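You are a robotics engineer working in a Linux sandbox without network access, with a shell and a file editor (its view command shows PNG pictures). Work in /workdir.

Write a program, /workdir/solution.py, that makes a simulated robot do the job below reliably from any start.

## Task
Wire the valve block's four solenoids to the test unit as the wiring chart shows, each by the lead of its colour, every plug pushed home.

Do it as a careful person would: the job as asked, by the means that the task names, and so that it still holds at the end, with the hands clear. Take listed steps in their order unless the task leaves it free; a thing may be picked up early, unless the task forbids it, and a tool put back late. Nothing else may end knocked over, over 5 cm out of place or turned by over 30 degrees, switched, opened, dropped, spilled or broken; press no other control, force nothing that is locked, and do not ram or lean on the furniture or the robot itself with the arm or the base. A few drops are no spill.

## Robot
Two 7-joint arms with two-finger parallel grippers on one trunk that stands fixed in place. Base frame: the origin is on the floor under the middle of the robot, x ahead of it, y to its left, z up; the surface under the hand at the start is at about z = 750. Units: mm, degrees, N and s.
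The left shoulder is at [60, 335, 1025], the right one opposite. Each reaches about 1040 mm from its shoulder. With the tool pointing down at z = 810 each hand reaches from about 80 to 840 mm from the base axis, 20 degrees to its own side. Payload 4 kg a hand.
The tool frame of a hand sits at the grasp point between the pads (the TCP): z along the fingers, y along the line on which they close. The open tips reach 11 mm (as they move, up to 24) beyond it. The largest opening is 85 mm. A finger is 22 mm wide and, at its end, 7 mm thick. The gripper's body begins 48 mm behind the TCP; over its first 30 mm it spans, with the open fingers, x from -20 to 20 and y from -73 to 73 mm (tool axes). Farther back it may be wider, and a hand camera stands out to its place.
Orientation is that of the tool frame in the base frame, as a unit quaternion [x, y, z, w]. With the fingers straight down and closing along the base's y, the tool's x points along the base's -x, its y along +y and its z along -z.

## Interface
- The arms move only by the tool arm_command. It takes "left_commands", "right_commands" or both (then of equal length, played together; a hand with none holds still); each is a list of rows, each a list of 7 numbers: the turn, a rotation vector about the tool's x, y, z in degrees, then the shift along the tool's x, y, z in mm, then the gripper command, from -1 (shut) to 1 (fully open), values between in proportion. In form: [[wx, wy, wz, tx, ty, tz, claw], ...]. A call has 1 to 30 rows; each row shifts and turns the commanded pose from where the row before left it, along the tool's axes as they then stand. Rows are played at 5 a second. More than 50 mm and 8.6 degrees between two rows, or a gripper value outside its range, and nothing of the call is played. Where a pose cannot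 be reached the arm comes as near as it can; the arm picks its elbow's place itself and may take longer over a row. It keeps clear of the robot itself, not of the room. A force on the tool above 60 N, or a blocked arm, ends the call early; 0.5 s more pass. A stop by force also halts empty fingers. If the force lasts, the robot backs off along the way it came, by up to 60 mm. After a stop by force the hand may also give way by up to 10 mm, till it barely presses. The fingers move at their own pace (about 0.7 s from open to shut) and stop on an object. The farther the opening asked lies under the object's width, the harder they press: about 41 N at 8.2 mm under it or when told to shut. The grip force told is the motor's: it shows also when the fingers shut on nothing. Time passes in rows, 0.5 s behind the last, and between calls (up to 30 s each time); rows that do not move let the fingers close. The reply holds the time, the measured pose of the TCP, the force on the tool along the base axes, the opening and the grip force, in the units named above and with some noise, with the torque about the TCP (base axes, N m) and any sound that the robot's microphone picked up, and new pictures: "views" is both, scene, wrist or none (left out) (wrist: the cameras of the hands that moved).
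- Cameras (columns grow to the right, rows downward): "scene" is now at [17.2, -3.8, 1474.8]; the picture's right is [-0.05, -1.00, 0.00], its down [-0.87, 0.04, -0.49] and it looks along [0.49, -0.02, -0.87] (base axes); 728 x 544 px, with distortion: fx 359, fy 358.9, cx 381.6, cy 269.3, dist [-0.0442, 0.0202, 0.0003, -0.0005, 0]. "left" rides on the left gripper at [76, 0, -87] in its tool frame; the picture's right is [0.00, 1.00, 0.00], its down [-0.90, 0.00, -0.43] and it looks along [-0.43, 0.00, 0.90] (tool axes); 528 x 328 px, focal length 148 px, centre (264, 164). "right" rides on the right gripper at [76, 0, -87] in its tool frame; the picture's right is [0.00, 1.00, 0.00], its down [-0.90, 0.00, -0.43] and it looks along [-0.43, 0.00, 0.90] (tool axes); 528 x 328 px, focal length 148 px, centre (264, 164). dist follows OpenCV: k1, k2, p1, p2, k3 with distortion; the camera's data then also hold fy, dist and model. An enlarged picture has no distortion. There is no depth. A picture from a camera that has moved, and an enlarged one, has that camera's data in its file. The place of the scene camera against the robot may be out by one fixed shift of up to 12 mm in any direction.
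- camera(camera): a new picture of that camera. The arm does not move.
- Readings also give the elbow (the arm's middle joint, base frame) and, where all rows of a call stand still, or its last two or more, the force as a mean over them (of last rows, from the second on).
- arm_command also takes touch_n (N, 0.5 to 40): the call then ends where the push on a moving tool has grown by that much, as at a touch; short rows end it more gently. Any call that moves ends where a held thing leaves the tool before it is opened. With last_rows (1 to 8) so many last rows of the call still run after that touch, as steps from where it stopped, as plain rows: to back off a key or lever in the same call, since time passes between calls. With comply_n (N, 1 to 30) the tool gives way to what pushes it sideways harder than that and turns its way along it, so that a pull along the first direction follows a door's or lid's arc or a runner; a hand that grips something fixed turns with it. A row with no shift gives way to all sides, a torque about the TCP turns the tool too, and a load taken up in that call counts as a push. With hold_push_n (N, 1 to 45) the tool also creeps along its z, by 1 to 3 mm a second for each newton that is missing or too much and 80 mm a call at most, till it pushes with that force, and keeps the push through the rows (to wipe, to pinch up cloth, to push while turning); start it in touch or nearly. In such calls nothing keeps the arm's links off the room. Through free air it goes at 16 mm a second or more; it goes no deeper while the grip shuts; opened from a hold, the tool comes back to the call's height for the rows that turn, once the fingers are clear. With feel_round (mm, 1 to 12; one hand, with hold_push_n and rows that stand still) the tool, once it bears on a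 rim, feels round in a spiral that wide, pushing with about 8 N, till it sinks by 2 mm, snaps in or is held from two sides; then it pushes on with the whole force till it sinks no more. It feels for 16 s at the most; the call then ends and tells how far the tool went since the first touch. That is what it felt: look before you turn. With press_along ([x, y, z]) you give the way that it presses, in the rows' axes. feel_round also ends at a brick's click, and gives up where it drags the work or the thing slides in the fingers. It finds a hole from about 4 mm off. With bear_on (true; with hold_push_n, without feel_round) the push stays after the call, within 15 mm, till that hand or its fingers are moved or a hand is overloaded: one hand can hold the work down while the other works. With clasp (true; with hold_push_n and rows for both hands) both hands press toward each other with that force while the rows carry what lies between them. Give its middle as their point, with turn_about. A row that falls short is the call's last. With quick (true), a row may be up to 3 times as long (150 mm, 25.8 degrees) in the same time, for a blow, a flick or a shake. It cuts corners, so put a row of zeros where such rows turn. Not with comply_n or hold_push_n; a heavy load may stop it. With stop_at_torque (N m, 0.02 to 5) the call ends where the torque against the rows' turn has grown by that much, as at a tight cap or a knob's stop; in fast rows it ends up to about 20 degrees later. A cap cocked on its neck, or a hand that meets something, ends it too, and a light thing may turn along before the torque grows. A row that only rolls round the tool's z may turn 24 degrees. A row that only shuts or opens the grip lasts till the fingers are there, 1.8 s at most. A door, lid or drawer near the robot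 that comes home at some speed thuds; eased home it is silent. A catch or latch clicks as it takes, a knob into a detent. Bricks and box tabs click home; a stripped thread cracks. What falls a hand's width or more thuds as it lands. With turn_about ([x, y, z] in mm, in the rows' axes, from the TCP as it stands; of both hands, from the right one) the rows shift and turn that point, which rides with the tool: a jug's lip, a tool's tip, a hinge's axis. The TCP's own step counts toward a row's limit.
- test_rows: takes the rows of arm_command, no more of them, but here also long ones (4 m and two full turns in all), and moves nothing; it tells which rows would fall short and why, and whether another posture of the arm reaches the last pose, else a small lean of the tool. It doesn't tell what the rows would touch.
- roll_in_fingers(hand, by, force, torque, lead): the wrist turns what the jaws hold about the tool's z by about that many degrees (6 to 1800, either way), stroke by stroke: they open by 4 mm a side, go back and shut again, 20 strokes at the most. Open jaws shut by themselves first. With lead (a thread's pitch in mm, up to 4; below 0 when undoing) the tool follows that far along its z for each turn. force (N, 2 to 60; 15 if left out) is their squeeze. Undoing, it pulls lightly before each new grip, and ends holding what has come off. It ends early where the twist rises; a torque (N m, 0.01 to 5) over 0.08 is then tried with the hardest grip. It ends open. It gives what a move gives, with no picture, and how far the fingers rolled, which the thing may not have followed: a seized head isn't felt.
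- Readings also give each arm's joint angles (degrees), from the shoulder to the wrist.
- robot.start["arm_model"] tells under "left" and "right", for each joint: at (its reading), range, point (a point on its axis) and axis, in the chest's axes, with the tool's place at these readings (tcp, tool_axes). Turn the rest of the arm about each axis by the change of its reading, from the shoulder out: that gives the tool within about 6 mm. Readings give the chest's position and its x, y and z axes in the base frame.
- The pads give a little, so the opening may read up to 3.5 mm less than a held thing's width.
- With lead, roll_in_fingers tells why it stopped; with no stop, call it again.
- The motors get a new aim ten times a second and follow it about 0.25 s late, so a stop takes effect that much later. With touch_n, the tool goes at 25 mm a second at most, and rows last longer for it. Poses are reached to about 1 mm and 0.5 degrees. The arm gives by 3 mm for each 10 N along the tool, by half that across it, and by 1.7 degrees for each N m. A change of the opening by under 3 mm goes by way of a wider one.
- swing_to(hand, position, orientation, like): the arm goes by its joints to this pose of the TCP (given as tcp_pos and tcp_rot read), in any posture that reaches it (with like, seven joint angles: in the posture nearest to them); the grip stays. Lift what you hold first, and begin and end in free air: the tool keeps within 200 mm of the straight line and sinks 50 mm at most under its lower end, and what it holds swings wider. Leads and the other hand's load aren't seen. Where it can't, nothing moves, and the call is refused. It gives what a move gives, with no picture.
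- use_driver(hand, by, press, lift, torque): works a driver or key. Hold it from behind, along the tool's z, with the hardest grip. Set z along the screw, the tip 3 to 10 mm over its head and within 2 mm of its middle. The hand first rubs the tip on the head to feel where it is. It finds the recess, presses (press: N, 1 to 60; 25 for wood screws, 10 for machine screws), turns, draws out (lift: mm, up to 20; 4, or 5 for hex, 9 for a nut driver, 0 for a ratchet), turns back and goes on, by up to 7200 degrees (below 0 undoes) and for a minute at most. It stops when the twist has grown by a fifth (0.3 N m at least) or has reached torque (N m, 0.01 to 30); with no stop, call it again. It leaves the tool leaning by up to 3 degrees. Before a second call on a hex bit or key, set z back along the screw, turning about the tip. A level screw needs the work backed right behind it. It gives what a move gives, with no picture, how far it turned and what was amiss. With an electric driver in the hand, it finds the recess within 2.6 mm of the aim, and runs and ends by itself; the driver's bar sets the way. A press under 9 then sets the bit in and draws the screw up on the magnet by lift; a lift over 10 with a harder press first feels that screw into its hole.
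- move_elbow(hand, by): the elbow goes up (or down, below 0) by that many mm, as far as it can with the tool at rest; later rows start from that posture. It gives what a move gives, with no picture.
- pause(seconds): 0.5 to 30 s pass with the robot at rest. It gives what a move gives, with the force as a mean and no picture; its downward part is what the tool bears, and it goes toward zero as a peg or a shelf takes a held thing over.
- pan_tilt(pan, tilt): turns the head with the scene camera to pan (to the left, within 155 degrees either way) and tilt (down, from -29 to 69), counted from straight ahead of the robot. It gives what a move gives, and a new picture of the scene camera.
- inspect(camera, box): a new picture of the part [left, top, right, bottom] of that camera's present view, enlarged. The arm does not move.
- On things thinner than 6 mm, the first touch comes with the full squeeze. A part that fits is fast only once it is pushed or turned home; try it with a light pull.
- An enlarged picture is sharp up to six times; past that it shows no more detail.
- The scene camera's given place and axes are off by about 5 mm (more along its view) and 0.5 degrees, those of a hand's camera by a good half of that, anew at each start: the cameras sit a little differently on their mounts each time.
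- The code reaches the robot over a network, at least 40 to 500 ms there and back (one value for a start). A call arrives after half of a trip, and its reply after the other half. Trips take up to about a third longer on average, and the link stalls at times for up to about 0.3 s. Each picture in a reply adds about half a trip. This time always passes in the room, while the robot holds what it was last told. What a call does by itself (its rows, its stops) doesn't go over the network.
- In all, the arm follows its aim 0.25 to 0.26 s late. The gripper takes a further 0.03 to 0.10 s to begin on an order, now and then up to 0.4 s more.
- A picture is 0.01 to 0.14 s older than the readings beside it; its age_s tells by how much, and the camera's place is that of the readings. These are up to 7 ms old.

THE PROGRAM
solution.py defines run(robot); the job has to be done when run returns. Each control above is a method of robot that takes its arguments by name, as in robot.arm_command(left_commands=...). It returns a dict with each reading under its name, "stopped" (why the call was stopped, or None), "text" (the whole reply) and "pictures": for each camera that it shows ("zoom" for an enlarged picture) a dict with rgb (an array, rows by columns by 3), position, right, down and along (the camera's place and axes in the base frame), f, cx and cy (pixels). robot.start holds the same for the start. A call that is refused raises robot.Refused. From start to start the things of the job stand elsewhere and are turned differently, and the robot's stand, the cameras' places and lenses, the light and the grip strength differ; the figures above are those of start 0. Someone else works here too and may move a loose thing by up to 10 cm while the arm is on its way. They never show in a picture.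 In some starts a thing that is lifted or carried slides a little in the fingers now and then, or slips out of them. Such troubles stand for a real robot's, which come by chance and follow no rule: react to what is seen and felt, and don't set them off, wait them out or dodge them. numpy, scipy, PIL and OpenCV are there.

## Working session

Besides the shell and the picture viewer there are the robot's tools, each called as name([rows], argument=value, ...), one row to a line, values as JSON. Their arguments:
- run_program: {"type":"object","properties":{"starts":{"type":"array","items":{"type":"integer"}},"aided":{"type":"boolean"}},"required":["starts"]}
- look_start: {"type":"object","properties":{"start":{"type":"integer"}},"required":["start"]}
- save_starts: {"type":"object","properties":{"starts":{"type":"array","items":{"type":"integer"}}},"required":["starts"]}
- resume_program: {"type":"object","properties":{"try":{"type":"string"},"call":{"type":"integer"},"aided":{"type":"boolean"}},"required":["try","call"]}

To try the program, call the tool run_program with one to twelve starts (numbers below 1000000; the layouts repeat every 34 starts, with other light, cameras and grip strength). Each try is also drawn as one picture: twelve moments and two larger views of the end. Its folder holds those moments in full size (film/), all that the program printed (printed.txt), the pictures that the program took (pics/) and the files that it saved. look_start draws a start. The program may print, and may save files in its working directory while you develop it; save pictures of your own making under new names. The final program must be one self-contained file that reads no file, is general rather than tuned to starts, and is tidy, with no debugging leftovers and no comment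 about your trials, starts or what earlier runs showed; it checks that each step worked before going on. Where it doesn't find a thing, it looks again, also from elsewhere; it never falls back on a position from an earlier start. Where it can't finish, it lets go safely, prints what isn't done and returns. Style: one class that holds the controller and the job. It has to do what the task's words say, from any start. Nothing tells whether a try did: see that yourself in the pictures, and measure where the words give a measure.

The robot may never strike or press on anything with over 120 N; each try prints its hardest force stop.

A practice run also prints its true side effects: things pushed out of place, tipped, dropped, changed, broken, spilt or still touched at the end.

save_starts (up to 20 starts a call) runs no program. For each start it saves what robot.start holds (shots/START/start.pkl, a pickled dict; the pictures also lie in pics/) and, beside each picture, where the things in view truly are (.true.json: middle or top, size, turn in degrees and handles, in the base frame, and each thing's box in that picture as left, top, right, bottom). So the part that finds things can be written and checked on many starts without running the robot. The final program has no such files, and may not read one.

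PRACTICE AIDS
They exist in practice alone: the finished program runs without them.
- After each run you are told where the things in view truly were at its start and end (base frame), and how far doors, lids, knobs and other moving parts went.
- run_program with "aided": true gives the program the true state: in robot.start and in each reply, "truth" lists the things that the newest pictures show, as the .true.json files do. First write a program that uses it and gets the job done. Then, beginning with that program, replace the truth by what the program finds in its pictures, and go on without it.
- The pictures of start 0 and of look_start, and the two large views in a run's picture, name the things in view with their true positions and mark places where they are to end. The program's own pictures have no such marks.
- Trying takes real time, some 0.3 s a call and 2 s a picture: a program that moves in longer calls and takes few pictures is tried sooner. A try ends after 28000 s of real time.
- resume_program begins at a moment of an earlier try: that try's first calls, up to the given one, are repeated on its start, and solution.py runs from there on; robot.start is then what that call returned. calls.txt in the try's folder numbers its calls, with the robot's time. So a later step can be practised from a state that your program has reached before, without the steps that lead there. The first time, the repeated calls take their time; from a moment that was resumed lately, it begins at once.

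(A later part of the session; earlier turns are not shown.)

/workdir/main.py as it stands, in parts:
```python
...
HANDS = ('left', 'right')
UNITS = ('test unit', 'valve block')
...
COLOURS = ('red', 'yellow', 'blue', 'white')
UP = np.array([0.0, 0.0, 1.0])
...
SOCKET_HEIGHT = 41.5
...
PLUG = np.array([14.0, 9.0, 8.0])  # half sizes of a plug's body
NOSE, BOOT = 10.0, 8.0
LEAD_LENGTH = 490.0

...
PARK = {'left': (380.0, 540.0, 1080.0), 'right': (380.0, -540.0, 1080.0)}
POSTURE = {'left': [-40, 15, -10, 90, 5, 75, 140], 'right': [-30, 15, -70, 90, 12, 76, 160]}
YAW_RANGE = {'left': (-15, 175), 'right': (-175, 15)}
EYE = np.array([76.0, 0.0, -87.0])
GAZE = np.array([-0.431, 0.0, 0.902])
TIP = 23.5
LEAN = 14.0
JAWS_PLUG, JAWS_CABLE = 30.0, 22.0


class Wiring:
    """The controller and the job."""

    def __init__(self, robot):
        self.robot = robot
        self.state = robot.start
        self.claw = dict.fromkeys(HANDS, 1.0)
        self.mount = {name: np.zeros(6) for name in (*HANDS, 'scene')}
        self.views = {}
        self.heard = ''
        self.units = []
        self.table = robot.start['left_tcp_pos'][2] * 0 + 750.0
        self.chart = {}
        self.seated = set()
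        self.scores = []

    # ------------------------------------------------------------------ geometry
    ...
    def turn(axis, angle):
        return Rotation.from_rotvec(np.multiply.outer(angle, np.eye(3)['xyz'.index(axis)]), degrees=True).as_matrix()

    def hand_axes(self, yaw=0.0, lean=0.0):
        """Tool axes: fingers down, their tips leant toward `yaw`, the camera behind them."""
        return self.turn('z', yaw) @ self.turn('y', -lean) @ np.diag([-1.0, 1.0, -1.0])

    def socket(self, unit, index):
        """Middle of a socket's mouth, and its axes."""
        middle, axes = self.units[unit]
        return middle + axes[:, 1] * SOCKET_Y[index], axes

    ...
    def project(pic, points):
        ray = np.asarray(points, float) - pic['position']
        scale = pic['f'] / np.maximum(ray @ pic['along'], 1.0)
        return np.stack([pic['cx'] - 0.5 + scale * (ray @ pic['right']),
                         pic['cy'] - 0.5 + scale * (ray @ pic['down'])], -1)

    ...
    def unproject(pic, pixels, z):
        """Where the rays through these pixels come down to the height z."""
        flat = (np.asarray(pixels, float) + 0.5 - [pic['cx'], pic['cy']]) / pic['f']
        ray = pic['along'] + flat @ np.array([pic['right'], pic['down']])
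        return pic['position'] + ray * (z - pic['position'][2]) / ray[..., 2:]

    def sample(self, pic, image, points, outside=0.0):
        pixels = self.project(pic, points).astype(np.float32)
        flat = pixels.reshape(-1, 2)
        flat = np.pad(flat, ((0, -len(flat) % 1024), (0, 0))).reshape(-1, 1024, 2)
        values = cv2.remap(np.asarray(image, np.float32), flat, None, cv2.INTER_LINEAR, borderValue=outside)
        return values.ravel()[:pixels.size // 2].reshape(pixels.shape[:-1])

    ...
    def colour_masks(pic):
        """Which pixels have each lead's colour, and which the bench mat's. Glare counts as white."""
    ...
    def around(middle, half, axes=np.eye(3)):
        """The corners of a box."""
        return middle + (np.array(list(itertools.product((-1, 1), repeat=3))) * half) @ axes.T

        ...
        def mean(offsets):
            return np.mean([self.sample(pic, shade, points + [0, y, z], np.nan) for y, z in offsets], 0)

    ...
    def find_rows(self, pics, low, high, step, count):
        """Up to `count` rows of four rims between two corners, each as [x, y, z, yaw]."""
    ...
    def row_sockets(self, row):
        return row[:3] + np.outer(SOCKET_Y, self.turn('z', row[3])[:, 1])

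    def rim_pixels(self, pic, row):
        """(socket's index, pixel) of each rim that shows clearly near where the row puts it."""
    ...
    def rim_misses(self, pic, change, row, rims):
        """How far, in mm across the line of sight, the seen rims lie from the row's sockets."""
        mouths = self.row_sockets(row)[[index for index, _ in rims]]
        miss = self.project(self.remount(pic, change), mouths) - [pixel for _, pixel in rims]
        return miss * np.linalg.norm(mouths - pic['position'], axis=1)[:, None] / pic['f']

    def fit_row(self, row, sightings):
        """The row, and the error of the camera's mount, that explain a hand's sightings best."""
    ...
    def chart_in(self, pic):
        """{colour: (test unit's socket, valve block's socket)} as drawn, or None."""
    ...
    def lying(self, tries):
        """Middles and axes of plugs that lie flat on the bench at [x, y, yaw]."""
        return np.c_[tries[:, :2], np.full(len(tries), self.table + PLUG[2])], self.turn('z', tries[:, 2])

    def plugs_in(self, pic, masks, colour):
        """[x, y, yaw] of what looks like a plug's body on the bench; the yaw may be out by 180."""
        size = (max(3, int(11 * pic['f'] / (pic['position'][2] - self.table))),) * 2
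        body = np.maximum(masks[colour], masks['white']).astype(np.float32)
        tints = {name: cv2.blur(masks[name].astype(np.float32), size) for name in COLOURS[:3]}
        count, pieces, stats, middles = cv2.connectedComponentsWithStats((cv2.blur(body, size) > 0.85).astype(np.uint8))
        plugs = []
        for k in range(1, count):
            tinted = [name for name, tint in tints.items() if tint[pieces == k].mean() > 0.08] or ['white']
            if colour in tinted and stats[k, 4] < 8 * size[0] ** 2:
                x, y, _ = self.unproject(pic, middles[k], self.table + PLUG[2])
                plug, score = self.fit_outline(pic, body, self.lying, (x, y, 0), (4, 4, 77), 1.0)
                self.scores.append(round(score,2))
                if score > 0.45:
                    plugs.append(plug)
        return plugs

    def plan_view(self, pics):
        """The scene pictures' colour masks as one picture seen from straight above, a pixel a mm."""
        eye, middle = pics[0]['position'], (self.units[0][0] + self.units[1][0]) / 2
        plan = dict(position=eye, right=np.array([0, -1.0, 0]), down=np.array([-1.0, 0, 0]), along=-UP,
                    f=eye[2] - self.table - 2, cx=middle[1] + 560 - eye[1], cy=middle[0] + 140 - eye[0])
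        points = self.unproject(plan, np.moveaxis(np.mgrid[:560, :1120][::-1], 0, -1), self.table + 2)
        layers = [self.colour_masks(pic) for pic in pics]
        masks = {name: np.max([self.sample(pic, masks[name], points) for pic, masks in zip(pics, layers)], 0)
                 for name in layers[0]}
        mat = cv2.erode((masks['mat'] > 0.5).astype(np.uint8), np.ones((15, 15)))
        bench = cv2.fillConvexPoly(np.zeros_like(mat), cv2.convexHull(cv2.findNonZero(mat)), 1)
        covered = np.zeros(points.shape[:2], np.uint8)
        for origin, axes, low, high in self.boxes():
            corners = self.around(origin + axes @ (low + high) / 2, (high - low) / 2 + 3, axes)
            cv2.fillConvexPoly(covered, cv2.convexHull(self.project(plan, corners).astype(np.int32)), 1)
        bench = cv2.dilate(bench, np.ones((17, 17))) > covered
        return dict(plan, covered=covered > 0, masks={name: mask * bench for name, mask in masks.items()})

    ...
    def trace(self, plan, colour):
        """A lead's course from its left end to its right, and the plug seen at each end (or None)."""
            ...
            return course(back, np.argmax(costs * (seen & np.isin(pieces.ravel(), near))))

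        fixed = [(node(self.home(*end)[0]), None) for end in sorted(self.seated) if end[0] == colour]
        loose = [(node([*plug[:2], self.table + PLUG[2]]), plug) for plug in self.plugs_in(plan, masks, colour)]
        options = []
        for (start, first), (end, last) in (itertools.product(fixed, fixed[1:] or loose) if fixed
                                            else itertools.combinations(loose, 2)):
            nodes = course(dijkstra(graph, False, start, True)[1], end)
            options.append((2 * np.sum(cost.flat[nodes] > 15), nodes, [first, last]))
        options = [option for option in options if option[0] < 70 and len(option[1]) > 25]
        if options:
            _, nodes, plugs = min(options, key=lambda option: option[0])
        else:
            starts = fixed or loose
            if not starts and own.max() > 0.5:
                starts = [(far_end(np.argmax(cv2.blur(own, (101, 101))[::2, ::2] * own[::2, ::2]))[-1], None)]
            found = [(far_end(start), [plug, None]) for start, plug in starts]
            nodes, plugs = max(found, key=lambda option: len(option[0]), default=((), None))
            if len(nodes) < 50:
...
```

View /workdir/v/b.png

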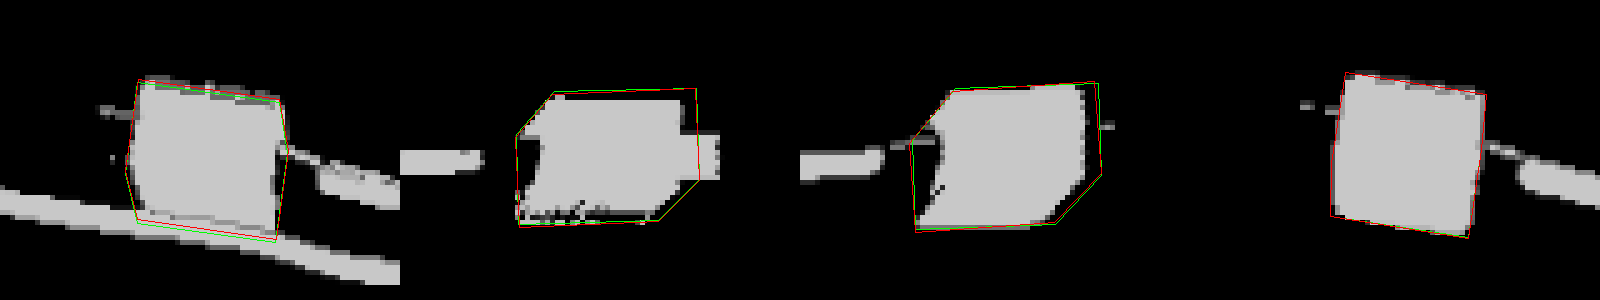

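```bash
cd /workdir && python3 - <<'E'
s=open('main.py').read()
s=s.replace("                self.scores.append(round(score,2))\n","").replace("        self.scores = []\n","")
s=s.replace("if score > 0.45:","if score > 0.3:")
s=s.replace("""            options.append((2 * np.sum(cost.flat[nodes] > 15), nodes, [first, last]))
        options = [option for option in options if option[0] < 70 and len(option[1]) > 25]
""","""            gaps, length = 2 * np.sum(cost.flat[nodes] > 15), 2.2 * len(nodes)
            if gaps < 70 and length > 60:
                options.append((gaps + 0.1 * abs(length - LEAD_LENGTH), nodes, [first, last]))
""")
s=s.replace("self.table = robot.start['left_tcp_pos'][2] * 0 + 750.0","self.table = 750.0")
s=s.replace("LEAD_LENGTH = 490.0","LEAD_LENGTH = 505.0  # between the middles of its plugs")
s=s.replace('''class Wiring:
    """The controller and the job."""
''','''class Wiring:
    """The controller and the job."""

    class Stuck(Exception):
        """The job cannot go on."""
''')
s+='''
    # --------------------------------------------------------------------- moving

    def pose(self, hand):
        return (np.array(self.state[f'{hand}_tcp_pos'], float),
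                Rotation.from_quat(self.state[f'{hand}_tcp_rot']).as_matrix())

    def opening(self, hand):
        return self.state[f'{hand}_opening']

    def note(self, reply):
        """Keeps a reply's readings; tells whether the call ran to its end."""
        self.state = reply
        self.heard += str(reply.get('heard') or '')
        return not reply['stopped']

    def play(self, rows, **options):
        commands = {f'{hand}_commands': [[*map(float, row), self.claw[hand]] for row in rows[hand]] for hand in rows}
        return self.note(self.robot.arm_command(**commands, **options))

    def move(self, targets, step=40.0, **options):
        """Takes the hands in straight lines to their (place, axes); False if something stopped them."""
        ways = {}
        for hand, (place, axes) in targets.items():
            start, now = self.pose(hand)
            ways[hand] = now.T @ (place - start), Rotation.from_matrix(now.T @ axes).as_rotvec(degrees=True)
        count = max(max(np.linalg.norm(shift) / step, np.linalg.norm(turn) / 8) for shift, turn in ways.values())
        count = min(int(count) + 1, 29)
        rows = {hand: [np.r_[turn, Rotation.from_rotvec(-turn * k / count, degrees=True).apply(shift)] / count
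                       for k in range(count)] + [np.zeros(6)] for hand, (shift, turn) in ways.items()}
        return self.play(rows, **options)

    def go(self, hand, place, axes, within=3.0, **options):
        """Moves one hand and corrects what is left; False if it is stopped or cannot get there."""
        for _ in range(4):
            if not self.move({hand: (place, axes)}, **options):
                return False
            reached, now = self.pose(hand)
            miss = max(np.linalg.norm(reached - place), np.degrees(Rotation.from_matrix(now.T @ axes).magnitude()))
            if miss < within:
                return True
        return miss < within + 2

    def shift(self, hand, by, **options):
        place, axes = self.pose(hand)
        return self.move({hand: (place + by, axes)}, **options)

    def grip(self, hand, width):
        self.claw[hand] = width / 42.6 - 1
        self.play({hand: np.zeros((1, 6))})

    def park(self, hand):
        """Lifts the hand clear and takes it out of the scene camera's way."""
        place, axes = self.pose(hand)
        if place[2] < self.table + 150:
            self.shift(hand, -axes[:, 2] * (self.table + 150 - place[2]))
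        if not self.go(hand, np.array(PARK[hand]), self.hand_axes(), within=15):
            self.unwind(hand)

    def unwind(self, hand):
        """Parks the hand with its arm in a posture that leaves the wrist room to turn."""
        orientation = [float(v) for v in Rotation.from_matrix(self.hand_axes()).as_quat()]
        self.note(self.robot.swing_to(hand=hand, position=list(PARK[hand]), orientation=orientation,
                                      like=POSTURE[hand]))

    def turn_head(self, pan, tilt):
        self.views['scene'] = self.robot.pan_tilt(pan=pan, tilt=tilt)['pictures']['scene']

    # -------------------------------------------------------- getting to know the bench

    def find_units(self):
        """Finds both rows of sockets from the head, then measures them closely with the hands."""
        for pan, tilt in HEAD_VIEWS:
            self.turn_head(pan, tilt)
            pics = [self.look('scene', self.around([580, y, self.table + 40], [190, 260, 0])) for y in (230, -230)]
            rows = self.find_rows(pics, (380, -500), (780, 500), 1.0, 2)
            if len(rows) == 2:
                break
        else:
            raise self.Stuck('the sockets were not found')
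        front = self.around(np.zeros(3), [0, 12, 12]) + UP * 25
        rows.sort(key=lambda row: -sum(self.sample(pic, pic['rgb'][..., 2] > 1.3 * pic['rgb'][..., 0],
                                                   self.row_sockets(row)[:, None] + front).sum() for pic in pics))
        order = sorted((0, 1), key=lambda unit: -rows[unit][1])
        measured = self.measure_rows({hand: rows[unit] for hand, unit in zip(HANDS, order)})
        measured = [measured[HANDS[order.index(unit)]] for unit in (0, 1)]
        self.units = [(row[:3], self.turn('z', row[3])) for row in measured]
        self.table = np.mean([row[2] for row in measured]) - SOCKET_HEIGHT
        seen = [(pic, row, self.rim_pixels(pic, rough)) for pic in pics for rough, row in zip(rows, measured)]
        self.mount['scene'] = least_squares(lambda change: np.concatenate(
            [self.rim_misses(pic, change, row, rims).ravel() / 0.5 for pic, row, rims in seen if rims]
            + [change[:3] / 8, change[3:] / 0.4]), np.zeros(6), loss='soft_l1').x

    def measure_rows(self, rows):
        """Each hand looks at its row from several sides, which also shows how its camera sits."""
        sightings = {hand: [] for hand in rows}
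        for count, (yaw, lean, distance) in enumerate(HAND_VIEWS):
            if count >= 5 and all(len(seen) >= 4 for seen in sightings.values()):
                break
            views = {hand: self.hand_axes(row[3] + yaw * (1 if hand == 'left' else -1), lean)
                     for hand, row in rows.items()}
            self.move({hand: (rows[hand][:3] - axes @ (EYE + GAZE * distance), axes) for hand, axes in views.items()})
            for hand, row in rows.items():
                pic = self.look(hand, self.around(row[:3], [15, 110, 20], self.turn('z', row[3])))
                for near in self.find_rows([pic], row[:2] - [40, 115], row[:2] + [40, 115], 0.5, 1):
                    rims = self.rim_pixels(pic, near)
                    if len(rims) >= 3:
                        sightings[hand].append((pic, rims))
                        rows[hand] = near
        for hand, seen in sightings.items():
            if len(seen) < 2:
                raise self.Stuck('the sockets could not be measured')
            rows[hand], self.mount[hand] = self.fit_row(rows[hand], seen)
        for hand in rows:
            self.park(hand)
        return rows

    def read_chart(self):
        behind = (self.units[0][0] + self.units[1][0]) / 2 + [240, 0, 90]
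        for (pan, tilt), side in itertools.product(HEAD_VIEWS, (0, 150, -150)):
            if (pan, tilt) != HEAD_VIEWS[0]:
                self.turn_head(pan, tilt - 10)
            self.chart = self.chart_in(self.look('scene', self.around(behind + [0, side, 0], [0, 330, 110])))
            if self.chart:
                return
        raise self.Stuck('the wiring chart could not be read')

    def survey(self):
        """The plan of the bench with the leads that show on it."""
        middle = (self.units[0][0] + self.units[1][0]) / 2 * [1, 1, 0] + [-130, 0, self.table]
        for pan, tilt in HEAD_VIEWS:
            if self.head != (pan, tilt):
                self.turn_head(pan, tilt)
            plan = self.plan_view([self.look('scene', self.around(middle + [0, y, 0], [240, 265, 0]))
                                   for y in (245, -245)])
            leads = {colour: self.trace(plan, colour) for colour in COLOURS}
            if all(leads[colour] or not self.loose_ends(colour) for colour in COLOURS):
                break
        plan['leads'] = [lead for lead in leads.values() if lead]
        return plan

    # ------------------------------------------------------------------- planning

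    def loose_ends(self, colour):
        return [unit for unit in (0, 1) if (colour, unit) not in self.seated]

    @staticmethod
    def hand_points():
        """Points on the outside of a half-open hand and its camera, in its tool frame."""
        points = [(x * (11 if h < 35 else 20), y * np.interp(h, (0, 20, 38, 51, 94), (22, 28, 34, 46, 67)), TIP - h)
                  for h in (0, 12, 25, 38, 51, 65, 80, 94) for x in (-1, 0, 1) for y in (-1, -0.6, 0.6, 1)]
        return np.r_[points, Wiring.around(EYE, [20, 25, 20]), Wiring.around([0, 0, -100], [35, 35, 10])]

    def clearance(self, places, axes, boxes):
        """How far the hand keeps from the boxes at each pose and on its way down to it."""
        points = places[:, None] + np.einsum('nij,pj->npi', axes, self.hand_points())
        nearest = np.full(len(places), np.inf)
        for origin, frame, low, high in boxes:
            local = (points - origin) @ frame
            outside = np.maximum(np.maximum(low - local, 0) * [1, 1, 0], local - high)
            nearest = np.minimum(nearest, np.linalg.norm(outside, axis=2).min(1))
        return nearest

    def obstacles(self, plan, lead):
        """Boxes round all that is solid on the bench, other than this lead."""
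        boxes = self.boxes()
        for other in plan['leads']:
            for plug in other.plugs:
                if other is not lead and plug is not None:
                    middle, axes = self.lying(plug[None])
                    boxes.append((middle[0], axes[0], -PLUG - [BOOT, 0, 0], PLUG + [NOSE, 0, 0]))
        things = cv2.morphologyEx((plan['bench'] & (plan['masks']['mat'] < 0.5)).astype(np.uint8),
                                  cv2.MORPH_OPEN, np.ones((11, 11)))
        lines = np.concatenate([other.line for other in plan['leads']])
        for u, v, width, height, _ in cv2.connectedComponentsWithStats(things)[2][1:]:
            middle = self.unproject(plan, (u + width / 2, v + height / 2), self.table)
            if max(width, height) < 130 and np.linalg.norm(lines - middle[:2], axis=1).min() > 20:
                half = np.array([height / 2, width / 2, 35])
                boxes.append((middle, np.eye(3), -half, half))
        return boxes

    def grasp_poses(self, plugs, gap=2.0):
        """Hand poses that take lying plugs by their sides, the finger tips `gap` above the bench."""
        middles, frames = self.lying(plugs)
        lean = np.radians(LEAN)
        rise = gap + TIP * np.cos(lean) + 11 * np.sin(lean) - PLUG[2]
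        return middles + frames @ [-2 - rise * np.tan(lean), 0, rise], frames @ self.hand_axes(0, LEAN)

    def is_free(self, plug, boxes):
        return plug is not None and self.clearance(*self.grasp_poses(plug[None]), boxes)[0] > 3

    def cable_near(self, plan, lead, spot, half):
        """Whether another lead's cable runs through the rectangle round `spot` ([x, y, yaw])."""
        lines = [other.line for other in plan['leads'] if other is not lead]
        local = (np.concatenate(lines + [np.zeros((0, 2))]) - spot[:2]) @ self.turn('z', spot[2])[:2, :2]
        return bool((abs(local) < half).all(1).any())

    def hidden_by(self, plan, lead, other):
        """On how many of its steps a lead shows the other's colour instead of its own."""
        points = np.c_[lead.line[5:-5], np.full(len(lead.line) - 10, self.table + 2)]
        points = np.concatenate([points[:-1] + share * np.diff(points, axis=0) for share in (0, 0.2, 0.4, 0.6, 0.8)])
        own, over = (self.sample(plan, plan['masks'][one.colour], points) for one in (lead, other))
        return np.sum((own < 0.2) & (over > 0.6))

    def choose_lead(self, plan):
        """A begun lead comes first, then one that must be drawn out, then the least entangled."""
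        leads = [lead for lead in plan['leads'] if self.loose_ends(lead.colour)]
        wired = [(*self.home(colour, unit), -PLUG - [45, 15, 0], PLUG + [0, 15, 0]) for colour in COLOURS
                 for unit in (0, 1)]

        def rank(lead):
            ends, boxes = self.loose_ends(lead.colour), self.obstacles(plan, lead)
            if len(ends) == 1:
                return -100
            if not all(self.is_free(plug, self.boxes()) for plug in lead.plugs):
                return -50 + lead.line[:, 0].mean() / 100
            under = sum(self.hidden_by(plan, lead, other) > self.hidden_by(plan, other, lead) + 1
                        for other in leads if other is not lead)
            span = np.linalg.norm(self.home(lead.colour, 0)[0] - self.home(lead.colour, 1)[0])
            return 2 * under - span / 300 + sum(
                3 * (not self.is_free(plug, boxes)) + 0.7 * self.cable_near(plan, lead, plug, (16, 26))
                - 1.5 * (not self.is_free(plug, wired)) for plug in lead.plugs)

        return min(leads, key=rank, default=None)

    @staticmethod
    def drag(chains, held, step):
        """Moves the held link of each chain by its step; the other links follow where they are pulled."""
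        chains[np.arange(len(chains)), held] += step
        links = range(chains.shape[1])
        for link, leader in [*zip(links[1:], links), *zip(links[-2::-1], links[::-1])]:
            offset = chains[:, link] - chains[:, leader]
            excess = np.maximum(1 - 5.05 / np.maximum(np.hypot(*offset.T), 1e-6), 0)
            chains[:, link] -= offset * (excess * ((link - held) * (link - leader) > 0))[:, None]

    def plan_pull(self, plan, lead):
        """Where to pinch the cable ([x, y, yaw]) and how to pull it so that its plugs come free."""
        line, boxes, ends = lead.line, self.obstacles(plan, lead), self.loose_ends(lead.colour)
        pinches = []
        for link in range(9, len(line) - 9, 3):
            way = line[link + 2] - line[link - 2]
            spots = np.array([[*line[link], np.degrees(np.arctan2(*(sign * way)[::-1]))] for sign in (1, -1)])
            room = self.clearance(*self.pinch_poses(spots), boxes)
            if room.max() > 6 and not self.cable_near(plan, lead, spots[0], (15, 17)):
                pinches += [(link, *spots[room.argmax()], angle) for angle in np.radians(np.arange(105, 256, 15))]
        if not pinches:
            return None
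        held, spots, angles = np.array(pinches)[:, 0].astype(int), np.array(pinches)[:, 1:4], np.array(pinches)[:, 4]
        steps = 5 * np.c_[np.cos(angles), np.sin(angles)]
        chains, possible, best = np.tile(line, (len(held), 1, 1)), np.ones(len(held), bool), (-np.inf,)
        inland = cv2.distanceTransform((plan['bench'] | plan['covered']).astype(np.uint8), cv2.DIST_L2, 3)
        for count in range(1, 57):
            self.drag(chains, held, steps)
            if count % 4:
                continue
            places, axes = self.pinch_poses(spots + np.c_[count * steps, 0 * angles])
            possible &= self.clearance(places + UP * PULL_HEIGHT, axes, boxes) > 4
            possible &= self.sample(plan, inland, places - UP * TIP) > 45
            score = -0.3 * count - 100 * (self.clearance(places, axes, boxes) < 4)
            for unit, (end, inner) in enumerate(((0, 6), (-1, -7))):
                way = chains[:, end] - chains[:, inner]
                plugs = np.c_[chains[:, end], np.degrees(np.arctan2(way[:, 1], way[:, 0]))]
                if unit in ends:
                    room = self.clearance(*self.grasp_poses(plugs), self.boxes())
                    score = score + np.minimum(room, 20) + np.minimum(room, 50) / 2 - 0.02 * plugs[:, 0]
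                else:
                    possible &= np.linalg.norm(chains[:, end] - line[end], axis=1) < 1
            k = np.argmax(np.where(possible, score, -np.inf))
            if possible[k] and count >= 12 and score[k] > best[0]:
                best = score[k], spots[k], np.r_[count * steps[k], 0]
        return best[1:] or None

    def pinch_poses(self, spots):
        """Hand poses that pinch a cable at [x, y, yaw], the finger tips just off the bench."""
        return (np.c_[spots[:, :2], np.full(len(spots), self.table + TIP + 1)],
                self.turn('z', spots[:, 2]) @ self.hand_axes())

    # -------------------------------------------------------------------- the job

    @staticmethod
    def hand_for(yaw, preferred):
        """The hand whose wrist can turn to that yaw."""
        return next((hand for hand in (preferred, *HANDS) if YAW_RANGE[hand][0] <= yaw <= YAW_RANGE[hand][1]),
                    HANDS[int(yaw < 0)])

    def hover(self, hand, place, axes, width):
        """Brings the hand, opened to that width, from its parking place to just above a pose."""
        self.claw[hand] = width / 42.6 - 1
        return (self.go(hand, place + UP * 150, axes, within=8)
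                and self.go(hand, place + UP * 75, axes) and self.go(hand, place + UP * 40, axes, touch_n=6))

    def draw_out(self, plan, lead):
        """Pinches the cable and pulls the lead away from what keeps the hand off its plugs."""
        pull = self.plan_pull(plan, lead)
        if pull is None:
            return False
        spot, way = pull
        hand = self.hand_for(spot[2], HANDS[int(spot[1] < 0)])
        (place,), (axes,) = self.pinch_poses(spot[None])
        if self.hover(hand, place, axes, JAWS_CABLE):
            offsets = np.arange(-10, 10.1, 0.5)
            strip = (place - UP * (TIP - 1) + np.outer(offsets, axes[:, 1]))[:, None] + np.outer((-8, 0, 8), axes[:, 0])
            pic = self.look(hand, self.around(place - UP * TIP, [35, 35, 0]))
            shows = self.sample(pic, self.colour_masks(pic)[lead.colour], strip).mean(1)
            if shows.sum() > 3:
                place = place + axes[:, 1] * np.average(offsets, weights=shows)
                self.go(hand, place + UP * 10, axes, within=1, touch_n=6)
                self.move({hand: (place - UP * 5, axes)}, step=2, touch_n=3)
                self.shift(hand, UP * 0.8)
                self.grip(hand, 0)
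                self.shift(hand, UP * PULL_HEIGHT, step=10)
                self.shift(hand, way, touch_n=5)
                self.shift(hand, -UP * (PULL_HEIGHT - 8), touch_n=4)
                self.grip(hand, JAWS_CABLE)
                self.shift(hand, UP * 60)
        self.park(hand)
        return True

    def pick(self, hand, colour, plug, gap):
        """Takes hold of a lying plug; gives its middle and axes in the tool frame, or None."""
        (place,), (axes,) = self.grasp_poses(plug[None], gap)
        if not self.hover(hand, place, axes, JAWS_PLUG):
            return None
        pic = self.look(hand, self.around(np.r_[plug[:2], self.table + PLUG[2]], [45, 45, 0]))
        near = [seen for seen in self.plugs_in(pic, self.colour_masks(pic), colour)
                if np.linalg.norm(seen[:2] - plug[:2]) < 12]
        if not near or abs((near[0][2] - plug[2] + 90) % 180 - 90) > 25:
            return None
        plug = np.r_[near[0][:2], plug[2] + (near[0][2] - plug[2] + 90) % 180 - 90]
        (place,), (axes,) = self.grasp_poses(plug[None], gap)
        self.go(hand, place + UP * 22, axes, within=1, touch_n=5)
        self.go(hand, place, axes, within=0.7, touch_n=4)
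        if self.pose(hand)[0][2] > place[2] + 5:
            return None
        self.grip(hand, 0)
        if abs(self.opening(hand) - 2 * PLUG[1]) > 1.2:
            return None
        place, axes = self.pose(hand)
        middle = axes.T @ (np.r_[plug[:2], self.table + PLUG[2]] - place) * [1, 0, 1]
        return middle, self.hand_axes(0, np.degrees(np.arcsin(-axes[2, 0]))).T

    def holding(self, hand):
        return self.opening(hand) > 2 * PLUG[2] - 2

    @staticmethod
    def pose_for(hold, middle, axes):
        """The hand's pose that puts the plug it holds at that middle with those axes."""
        tool = axes @ hold[1].T
        return middle - tool @ hold[0], tool

    def carry(self, hand, hold, home, frame):
        """Takes the held plug over the other leads to a place in front of its socket."""
        if not self.shift(hand, UP * 55, touch_n=6):
            return False
        place, axes = self.pose(hand)
        depth = (home - place) @ frame[:, 0]
        if depth < 60 and not self.shift(hand, frame[:, 0] * (depth - 60), touch_n=6):
            return False
        return self.move({hand: self.pose_for(hold, home + frame @ [-40, 0, 25], frame)}, touch_n=6)

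    def insert(self, hand, hold, home, frame):
        """Pushes the held plug into its socket; True once it has clicked home."""
        for attempt in range(3):
            if not (self.go(hand, *self.pose_for(hold, home - frame[:, 0] * 24, frame), touch_n=6)
                    and self.go(hand, *self.pose_for(hold, home - frame[:, 0] * (NOSE + 3.5), frame), within=0.5)):
                return False
            self.heard = ''
            self.play({hand: np.zeros((10, 6))}, hold_push_n=20, feel_round=4 + 2 * attempt,
                      press_along=[float(v) for v in self.pose(hand)[1].T @ frame[:, 0]])
            place, axes = self.pose(hand)
            if 'snap' in self.heard and (home - place - axes @ hold[0]) @ frame[:, 0] < 3:
                return True
            self.shift(hand, -frame[:, 0] * 16, step=4)
            if not self.holding(hand):
                return False
        return False

    def let_go(self, hand):
        """Opens the fingers, after laying a plug that is still held on the bench."""
        if self.claw[hand] == -1 and self.holding(hand):
            place, _ = self.pose(hand)
            depth = min((middle - place) @ axes[:, 0] for middle, axes in self.units)
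            if place[2] > self.table + 45:
                self.shift(hand, [min(depth - 110, 0), 0, 0], touch_n=5)
                self.shift(hand, UP * (self.table + 28 - self.pose(hand)[0][2]), touch_n=4)
        self.grip(hand, JAWS_PLUG)

    def plug_in(self, plan, lead, unit):
        plug = lead.plugs[unit]
        hand = self.hand_for(plug[2], HANDS[int(self.units[unit][0][1] < self.units[1 - unit][0][1])])
        gap = 5.5 if self.cable_near(plan, lead, plug, (16, 26)) else 2.0
        home, frame = self.home(lead.colour, unit)
        hold = self.pick(hand, lead.colour, plug, gap)
        if hold and self.carry(hand, hold, home, frame) and self.insert(hand, hold, home, frame):
            self.seated.add((lead.colour, unit))
            self.grip(hand, JAWS_PLUG - 3)
        else:
            self.let_go(hand)
        self.park(hand)

    def wire(self):
        for _ in range(30):
            plan = self.survey()
            lead = self.choose_lead(plan)
            if lead is None:
                return
            ends, boxes = self.loose_ends(lead.colour), self.obstacles(plan, lead)
            if all(self.is_free(lead.plugs[unit], boxes) for unit in ends):
                self.plug_in(plan, lead, min(ends, key=lambda unit: np.linalg.norm(
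                    self.home(lead.colour, unit)[0][:2] - lead.line[unit - 1])))
            elif not self.draw_out(plan, lead):
                raise self.Stuck(f'the {lead.colour} lead cannot be reached')

    def run(self):
        try:
            self.views.update(self.robot.start['pictures'])
            for hand in HANDS:
                self.unwind(hand)
            self.find_units()
            self.read_chart()
            self.wire()
        except (self.Stuck, self.robot.Refused) as trouble:
            print(f'Stopped: {trouble}')
        for colour, unit in itertools.product(COLOURS, (0, 1)):
            if (colour, unit) not in self.seated:
                print(f'Not done: the {colour} lead is not plugged into the {UNITS[unit]}.')


def run(robot):
    Wiring(robot).run()
'''
s=s.replace("""        self.views['scene'] = self.robot.pan_tilt(pan=pan, tilt=tilt)['pictures']['scene']""","""        self.head = pan, tilt
        self.views['scene'] = self.robot.pan_tilt(pan=pan, tilt=tilt)['pictures']['scene']""")
s=s.replace("        self.views = {}\n","        self.views = {}\n        self.head = None\n")
s=s.replace("return dict(plan, covered=covered > 0, masks","return dict(plan, bench=bench, covered=covered > 0, masks")
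s=s.replace("JAWS_PLUG, JAWS_CABLE = 30.0, 22.0\n","""JAWS_PLUG, JAWS_CABLE = 30.0, 22.0
PULL_HEIGHT = 22.0
HEAD_VIEWS = ((0, 55), (12, 60), (-12, 50))  # pan, tilt
HAND_VIEWS = ((0, 25, 240), (30, 22, 220), (0, 5, 230), (-15, 22, 220), (0, 28, 190), (15, 15, 200), (0, 18, 170))
""")
open('main.py','w').write(s)
E
cat > dbg.py <<'E'


import pickle, traceback, time as _time


class Debug(Wiring):
    def __init__(self, robot):
        super().__init__(robot)
        self.f = open('log.txt', 'w'); self.n = 0; self.calls = 0; self.truth = None; self.ctx = ''
        outer = self

        class Proxy:
            start = robot.start
            Refused = robot.Refused
            def __getattr__(s, name):
                def call(**kw):
                    r = getattr(robot, name)(**kw)
                    outer.calls += 1
                    if r.get('truth'): outer.truth = r['truth']
                    if name != 'inspect' and name != 'pan_tilt':
                        h = kw.get('hand') or ('left' if 'left_commands' in kw else 'right')
                        extra = [l for l in r['text'].split('\n') if l and not l.startswith(('left', 'right', 'chest', 'head', 'time'))]
                        opts = {k: v for k, v in kw.items() if not k.endswith('commands') and k in ('touch_n', 'feel_round', 'hold_push_n')}
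                        outer.log(f"   #{outer.calls} t{r['time']:.0f} {name[:5]} {h[0]} {opts or ''} {list(map(float, r[h + '_tcp_pos']))} F{list(map(float, r[h + '_ft_force']))} o{r[h + '_opening']} j{[round(v) for v in r[h + '_joint angles']]}", r['stopped'] or '', str(extra)[:400] if extra else '')
                    return r
                return call
        self.robot = Proxy()

    def log(self, *a):
        print(*a, file=self.f, flush=True)

    def look(self, camera, points):
        pic = super().look(camera, points)
        self.n += 1
        self.lastpic = pic
        name = f'p{self.n:03d}_{camera}{self.ctx}'
        pickle.dump(dict(pic, truth=self.truth, pose={h: self.pose(h) for h in HANDS}, units=self.units, table=self.table, seated=set(self.seated), chart=self.chart), open(name + '.pkl', 'wb'))
        self.log('   pic', name)
        return pic

    def find_units(self):
        super().find_units()
        self.log('UNITS', [(m.round(2).tolist(), round(float(np.degrees(np.arctan2(a[1, 0], a[0, 0]))), 2)) for m, a in self.units], {k: v.round(2).tolist() for k, v in self.mount.items()})

    def survey(self):
        self.ctx = '_survey'
        plan = super().survey()
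        self.ctx = ''
        im = np.zeros(plan['covered'].shape + (3,), np.uint8)
        im[plan['masks']['mat'] > .5] = (30, 60, 30); im[plan['covered']] = (80, 80, 80)
        for c, bgr in zip(COLOURS, ((0, 0, 255), (0, 255, 255), (255, 80, 0), (255, 255, 255))): im[plan['masks'][c] > .5] = bgr
        for L in plan['leads']:
            cv2.polylines(im, [self.project(plan, np.c_[L.line, np.full(len(L.line), self.table + 2)]).astype(np.int32)], False, (255, 0, 255))
            for p in L.plugs:
                if p is not None:
                    m, a = self.lying(p[None]); q = self.project(plan, [m[0], m[0] + a[0][:, 0] * 35]).astype(int)
                    cv2.arrowedLine(im, tuple(map(int, q[0])), tuple(map(int, q[1])), (0, 255, 0), 1)
        cv2.imwrite(f'plan{self.n:03d}.png', im)
        self.log(f'SURVEY plan{self.n:03d}', ' | '.join(f"{L.colour} L{5 * len(L.line)} " + ' '.join('-' if p is None else str(p.round().astype(int).tolist()) for p in L.plugs) for L in plan['leads']))
        return plan

    def plan_pull(self, plan, lead):
        r = super().plan_pull(plan, lead)
        self.log('PULL', lead.colour, r and [v.round().tolist() for v in r])
        return r

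    def inhand(self, hand, hold, tag):
        place, axes = self.pose(hand)
        self.ctx = '_' + tag
        self.look(hand, self.around(place + axes @ hold[0], [26, 26, 12], axes))
        self.ctx = ''
        msg = ''
        if self.truth:
            T = [t for t in self.truth if t['name'] == self.colour + ' plug']
            if T:
                t = min(T, key=lambda t: np.linalg.norm(t['centre'] - place))
                msg = f"true-belief {(axes.T @ (t['centre'] - place) - hold[0]).round(1)} tilt {t['tilt']} yaw {t['yaw']} size {t['size']}"
        self.log('INHAND', tag, hold[0].round(1), msg)

    def pick(self, hand, colour, plug, gap):
        self.colour = colour
        self.log('PICK', hand, colour, plug.round(1), gap)
        self.ctx = '_pick'
        r = super().pick(hand, colour, plug, gap)
        self.ctx = ''
        if r: self.inhand(hand, r, 'grasp')
        else: self.log('PICK FAILED'); print('pick failed', colour)
        return r

    def carry(self, hand, hold, home, frame):
        r = super().carry(hand, hold, home, frame)
        if r: self.inhand(hand, hold, 'carried')
        else: self.log('CARRY FAILED'); print('carry failed', self.colour, self.state['stopped'])
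        return r

    def insert(self, hand, hold, home, frame):
        r = super().insert(hand, hold, home, frame)
        place, axes = self.pose(hand)
        self.log('INSERT', r, 'off', (frame.T @ (place + axes @ hold[0] - home)).round(1))
        if not r: print('insert failed', self.colour)
        return r


def run(robot):
    d = Debug(robot)
    try:
        d.run()
    except Exception:
        traceback.print_exc(file=d.f); d.f.flush()
        print(traceback.format_exc()[-600:])
    print('seated', len(d.seated), 'calls', d.calls)
E
cat main.py dbg.py > solution.py; python3 -c "import solution"
```

```text
(no output)
```

run_program(starts=[5], aided=true)

```text
start 5: the program ran to its end; ended at 403 s after 226 calls; force stops 0; side effects: none; picture: runs/007_start5/film.png
truly, at the start (base frame, mm): red lead middle [236.0, 8.0, 753.0]; red plug middle [238.0, 256.0, 758.0], turned 0.0 degrees; red plug middle [234.0, -240.0, 758.0], turned 180.0 degrees; yellow lead middle [315.0, -93.0, 753.0]; yellow plug middle [289.0, 154.0, 758.0], turned 6.0 degrees; yellow plug middle [342.0, -340.0, 758.0], turned -174.0 degrees; blue lead middle [358.0, -12.0, 753.0]; blue plug middle [332.0, 234.0, 758.0], turned 6.0 degrees; blue plug middle [384.0, -259.0, 758.0], turned -174.0 degrees; white lead middle [445.0, -149.0, 753.0]; white plug middle [431.0, 98.0, 758.0], turned 3.0 degrees; white plug middle [460.0, -397.0, 758.0], turned -177.0 degrees; splined hub middle [370.0, -590.0, 774.0], turned -90.0 degrees; apply piston middle [495.0, -573.0, 757.0], turned -90.0 degrees; planet pinion middle [500.0, 350.0, 760.0], turned -90.0 degrees; wiring chart middle [754.0, -75.0, 883.0], turned -88.0 degrees
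truly, at the end (base frame, mm): red lead middle [432.0, -52.0, 769.0]; red plug middle [522.0, 112.0, 792.0], turned -89.0 degrees; red plug middle [522.0, -235.0, 792.0], turned -91.0 degrees; yellow lead middle [449.0, -131.0, 774.0]; yellow plug middle [522.0, 64.0, 792.0], turned -89.0 degrees; yellow plug middle [522.0, -331.0, 792.0], turned -92.0 degrees; blue lead middle [402.0, -82.0, 767.0]; blue plug middle [522.0, 16.0, 792.0], turned -90.0 degrees; blue plug middle [522.0, -188.0, 793.0], turned -90.0 degrees; white lead middle [428.0, -171.0, 775.0]; white plug middle [522.0, -32.0, 792.0], turned -91.0 degrees; white plug middle [522.0, -284.0, 792.0], turned -89.0 degrees; splined hub middle [370.0, -590.0, 774.0], turned -90.0 degrees; lugged steel plate middle [396.0, -715.0, 812.0], turned -90.0 degrees; planet carrier middle [445.0, 615.0, 786.0], turned -90.0 degrees; lugged steel plate middle [436.0, -715.0, 812.0], turned -90.0 degrees
carry failed blue stopped in row 2 (right hand): the force on the tool changed by as much as was asked; the commanded pose now lies on the row's line, as far along as the tool got
seated 8 calls 226
```

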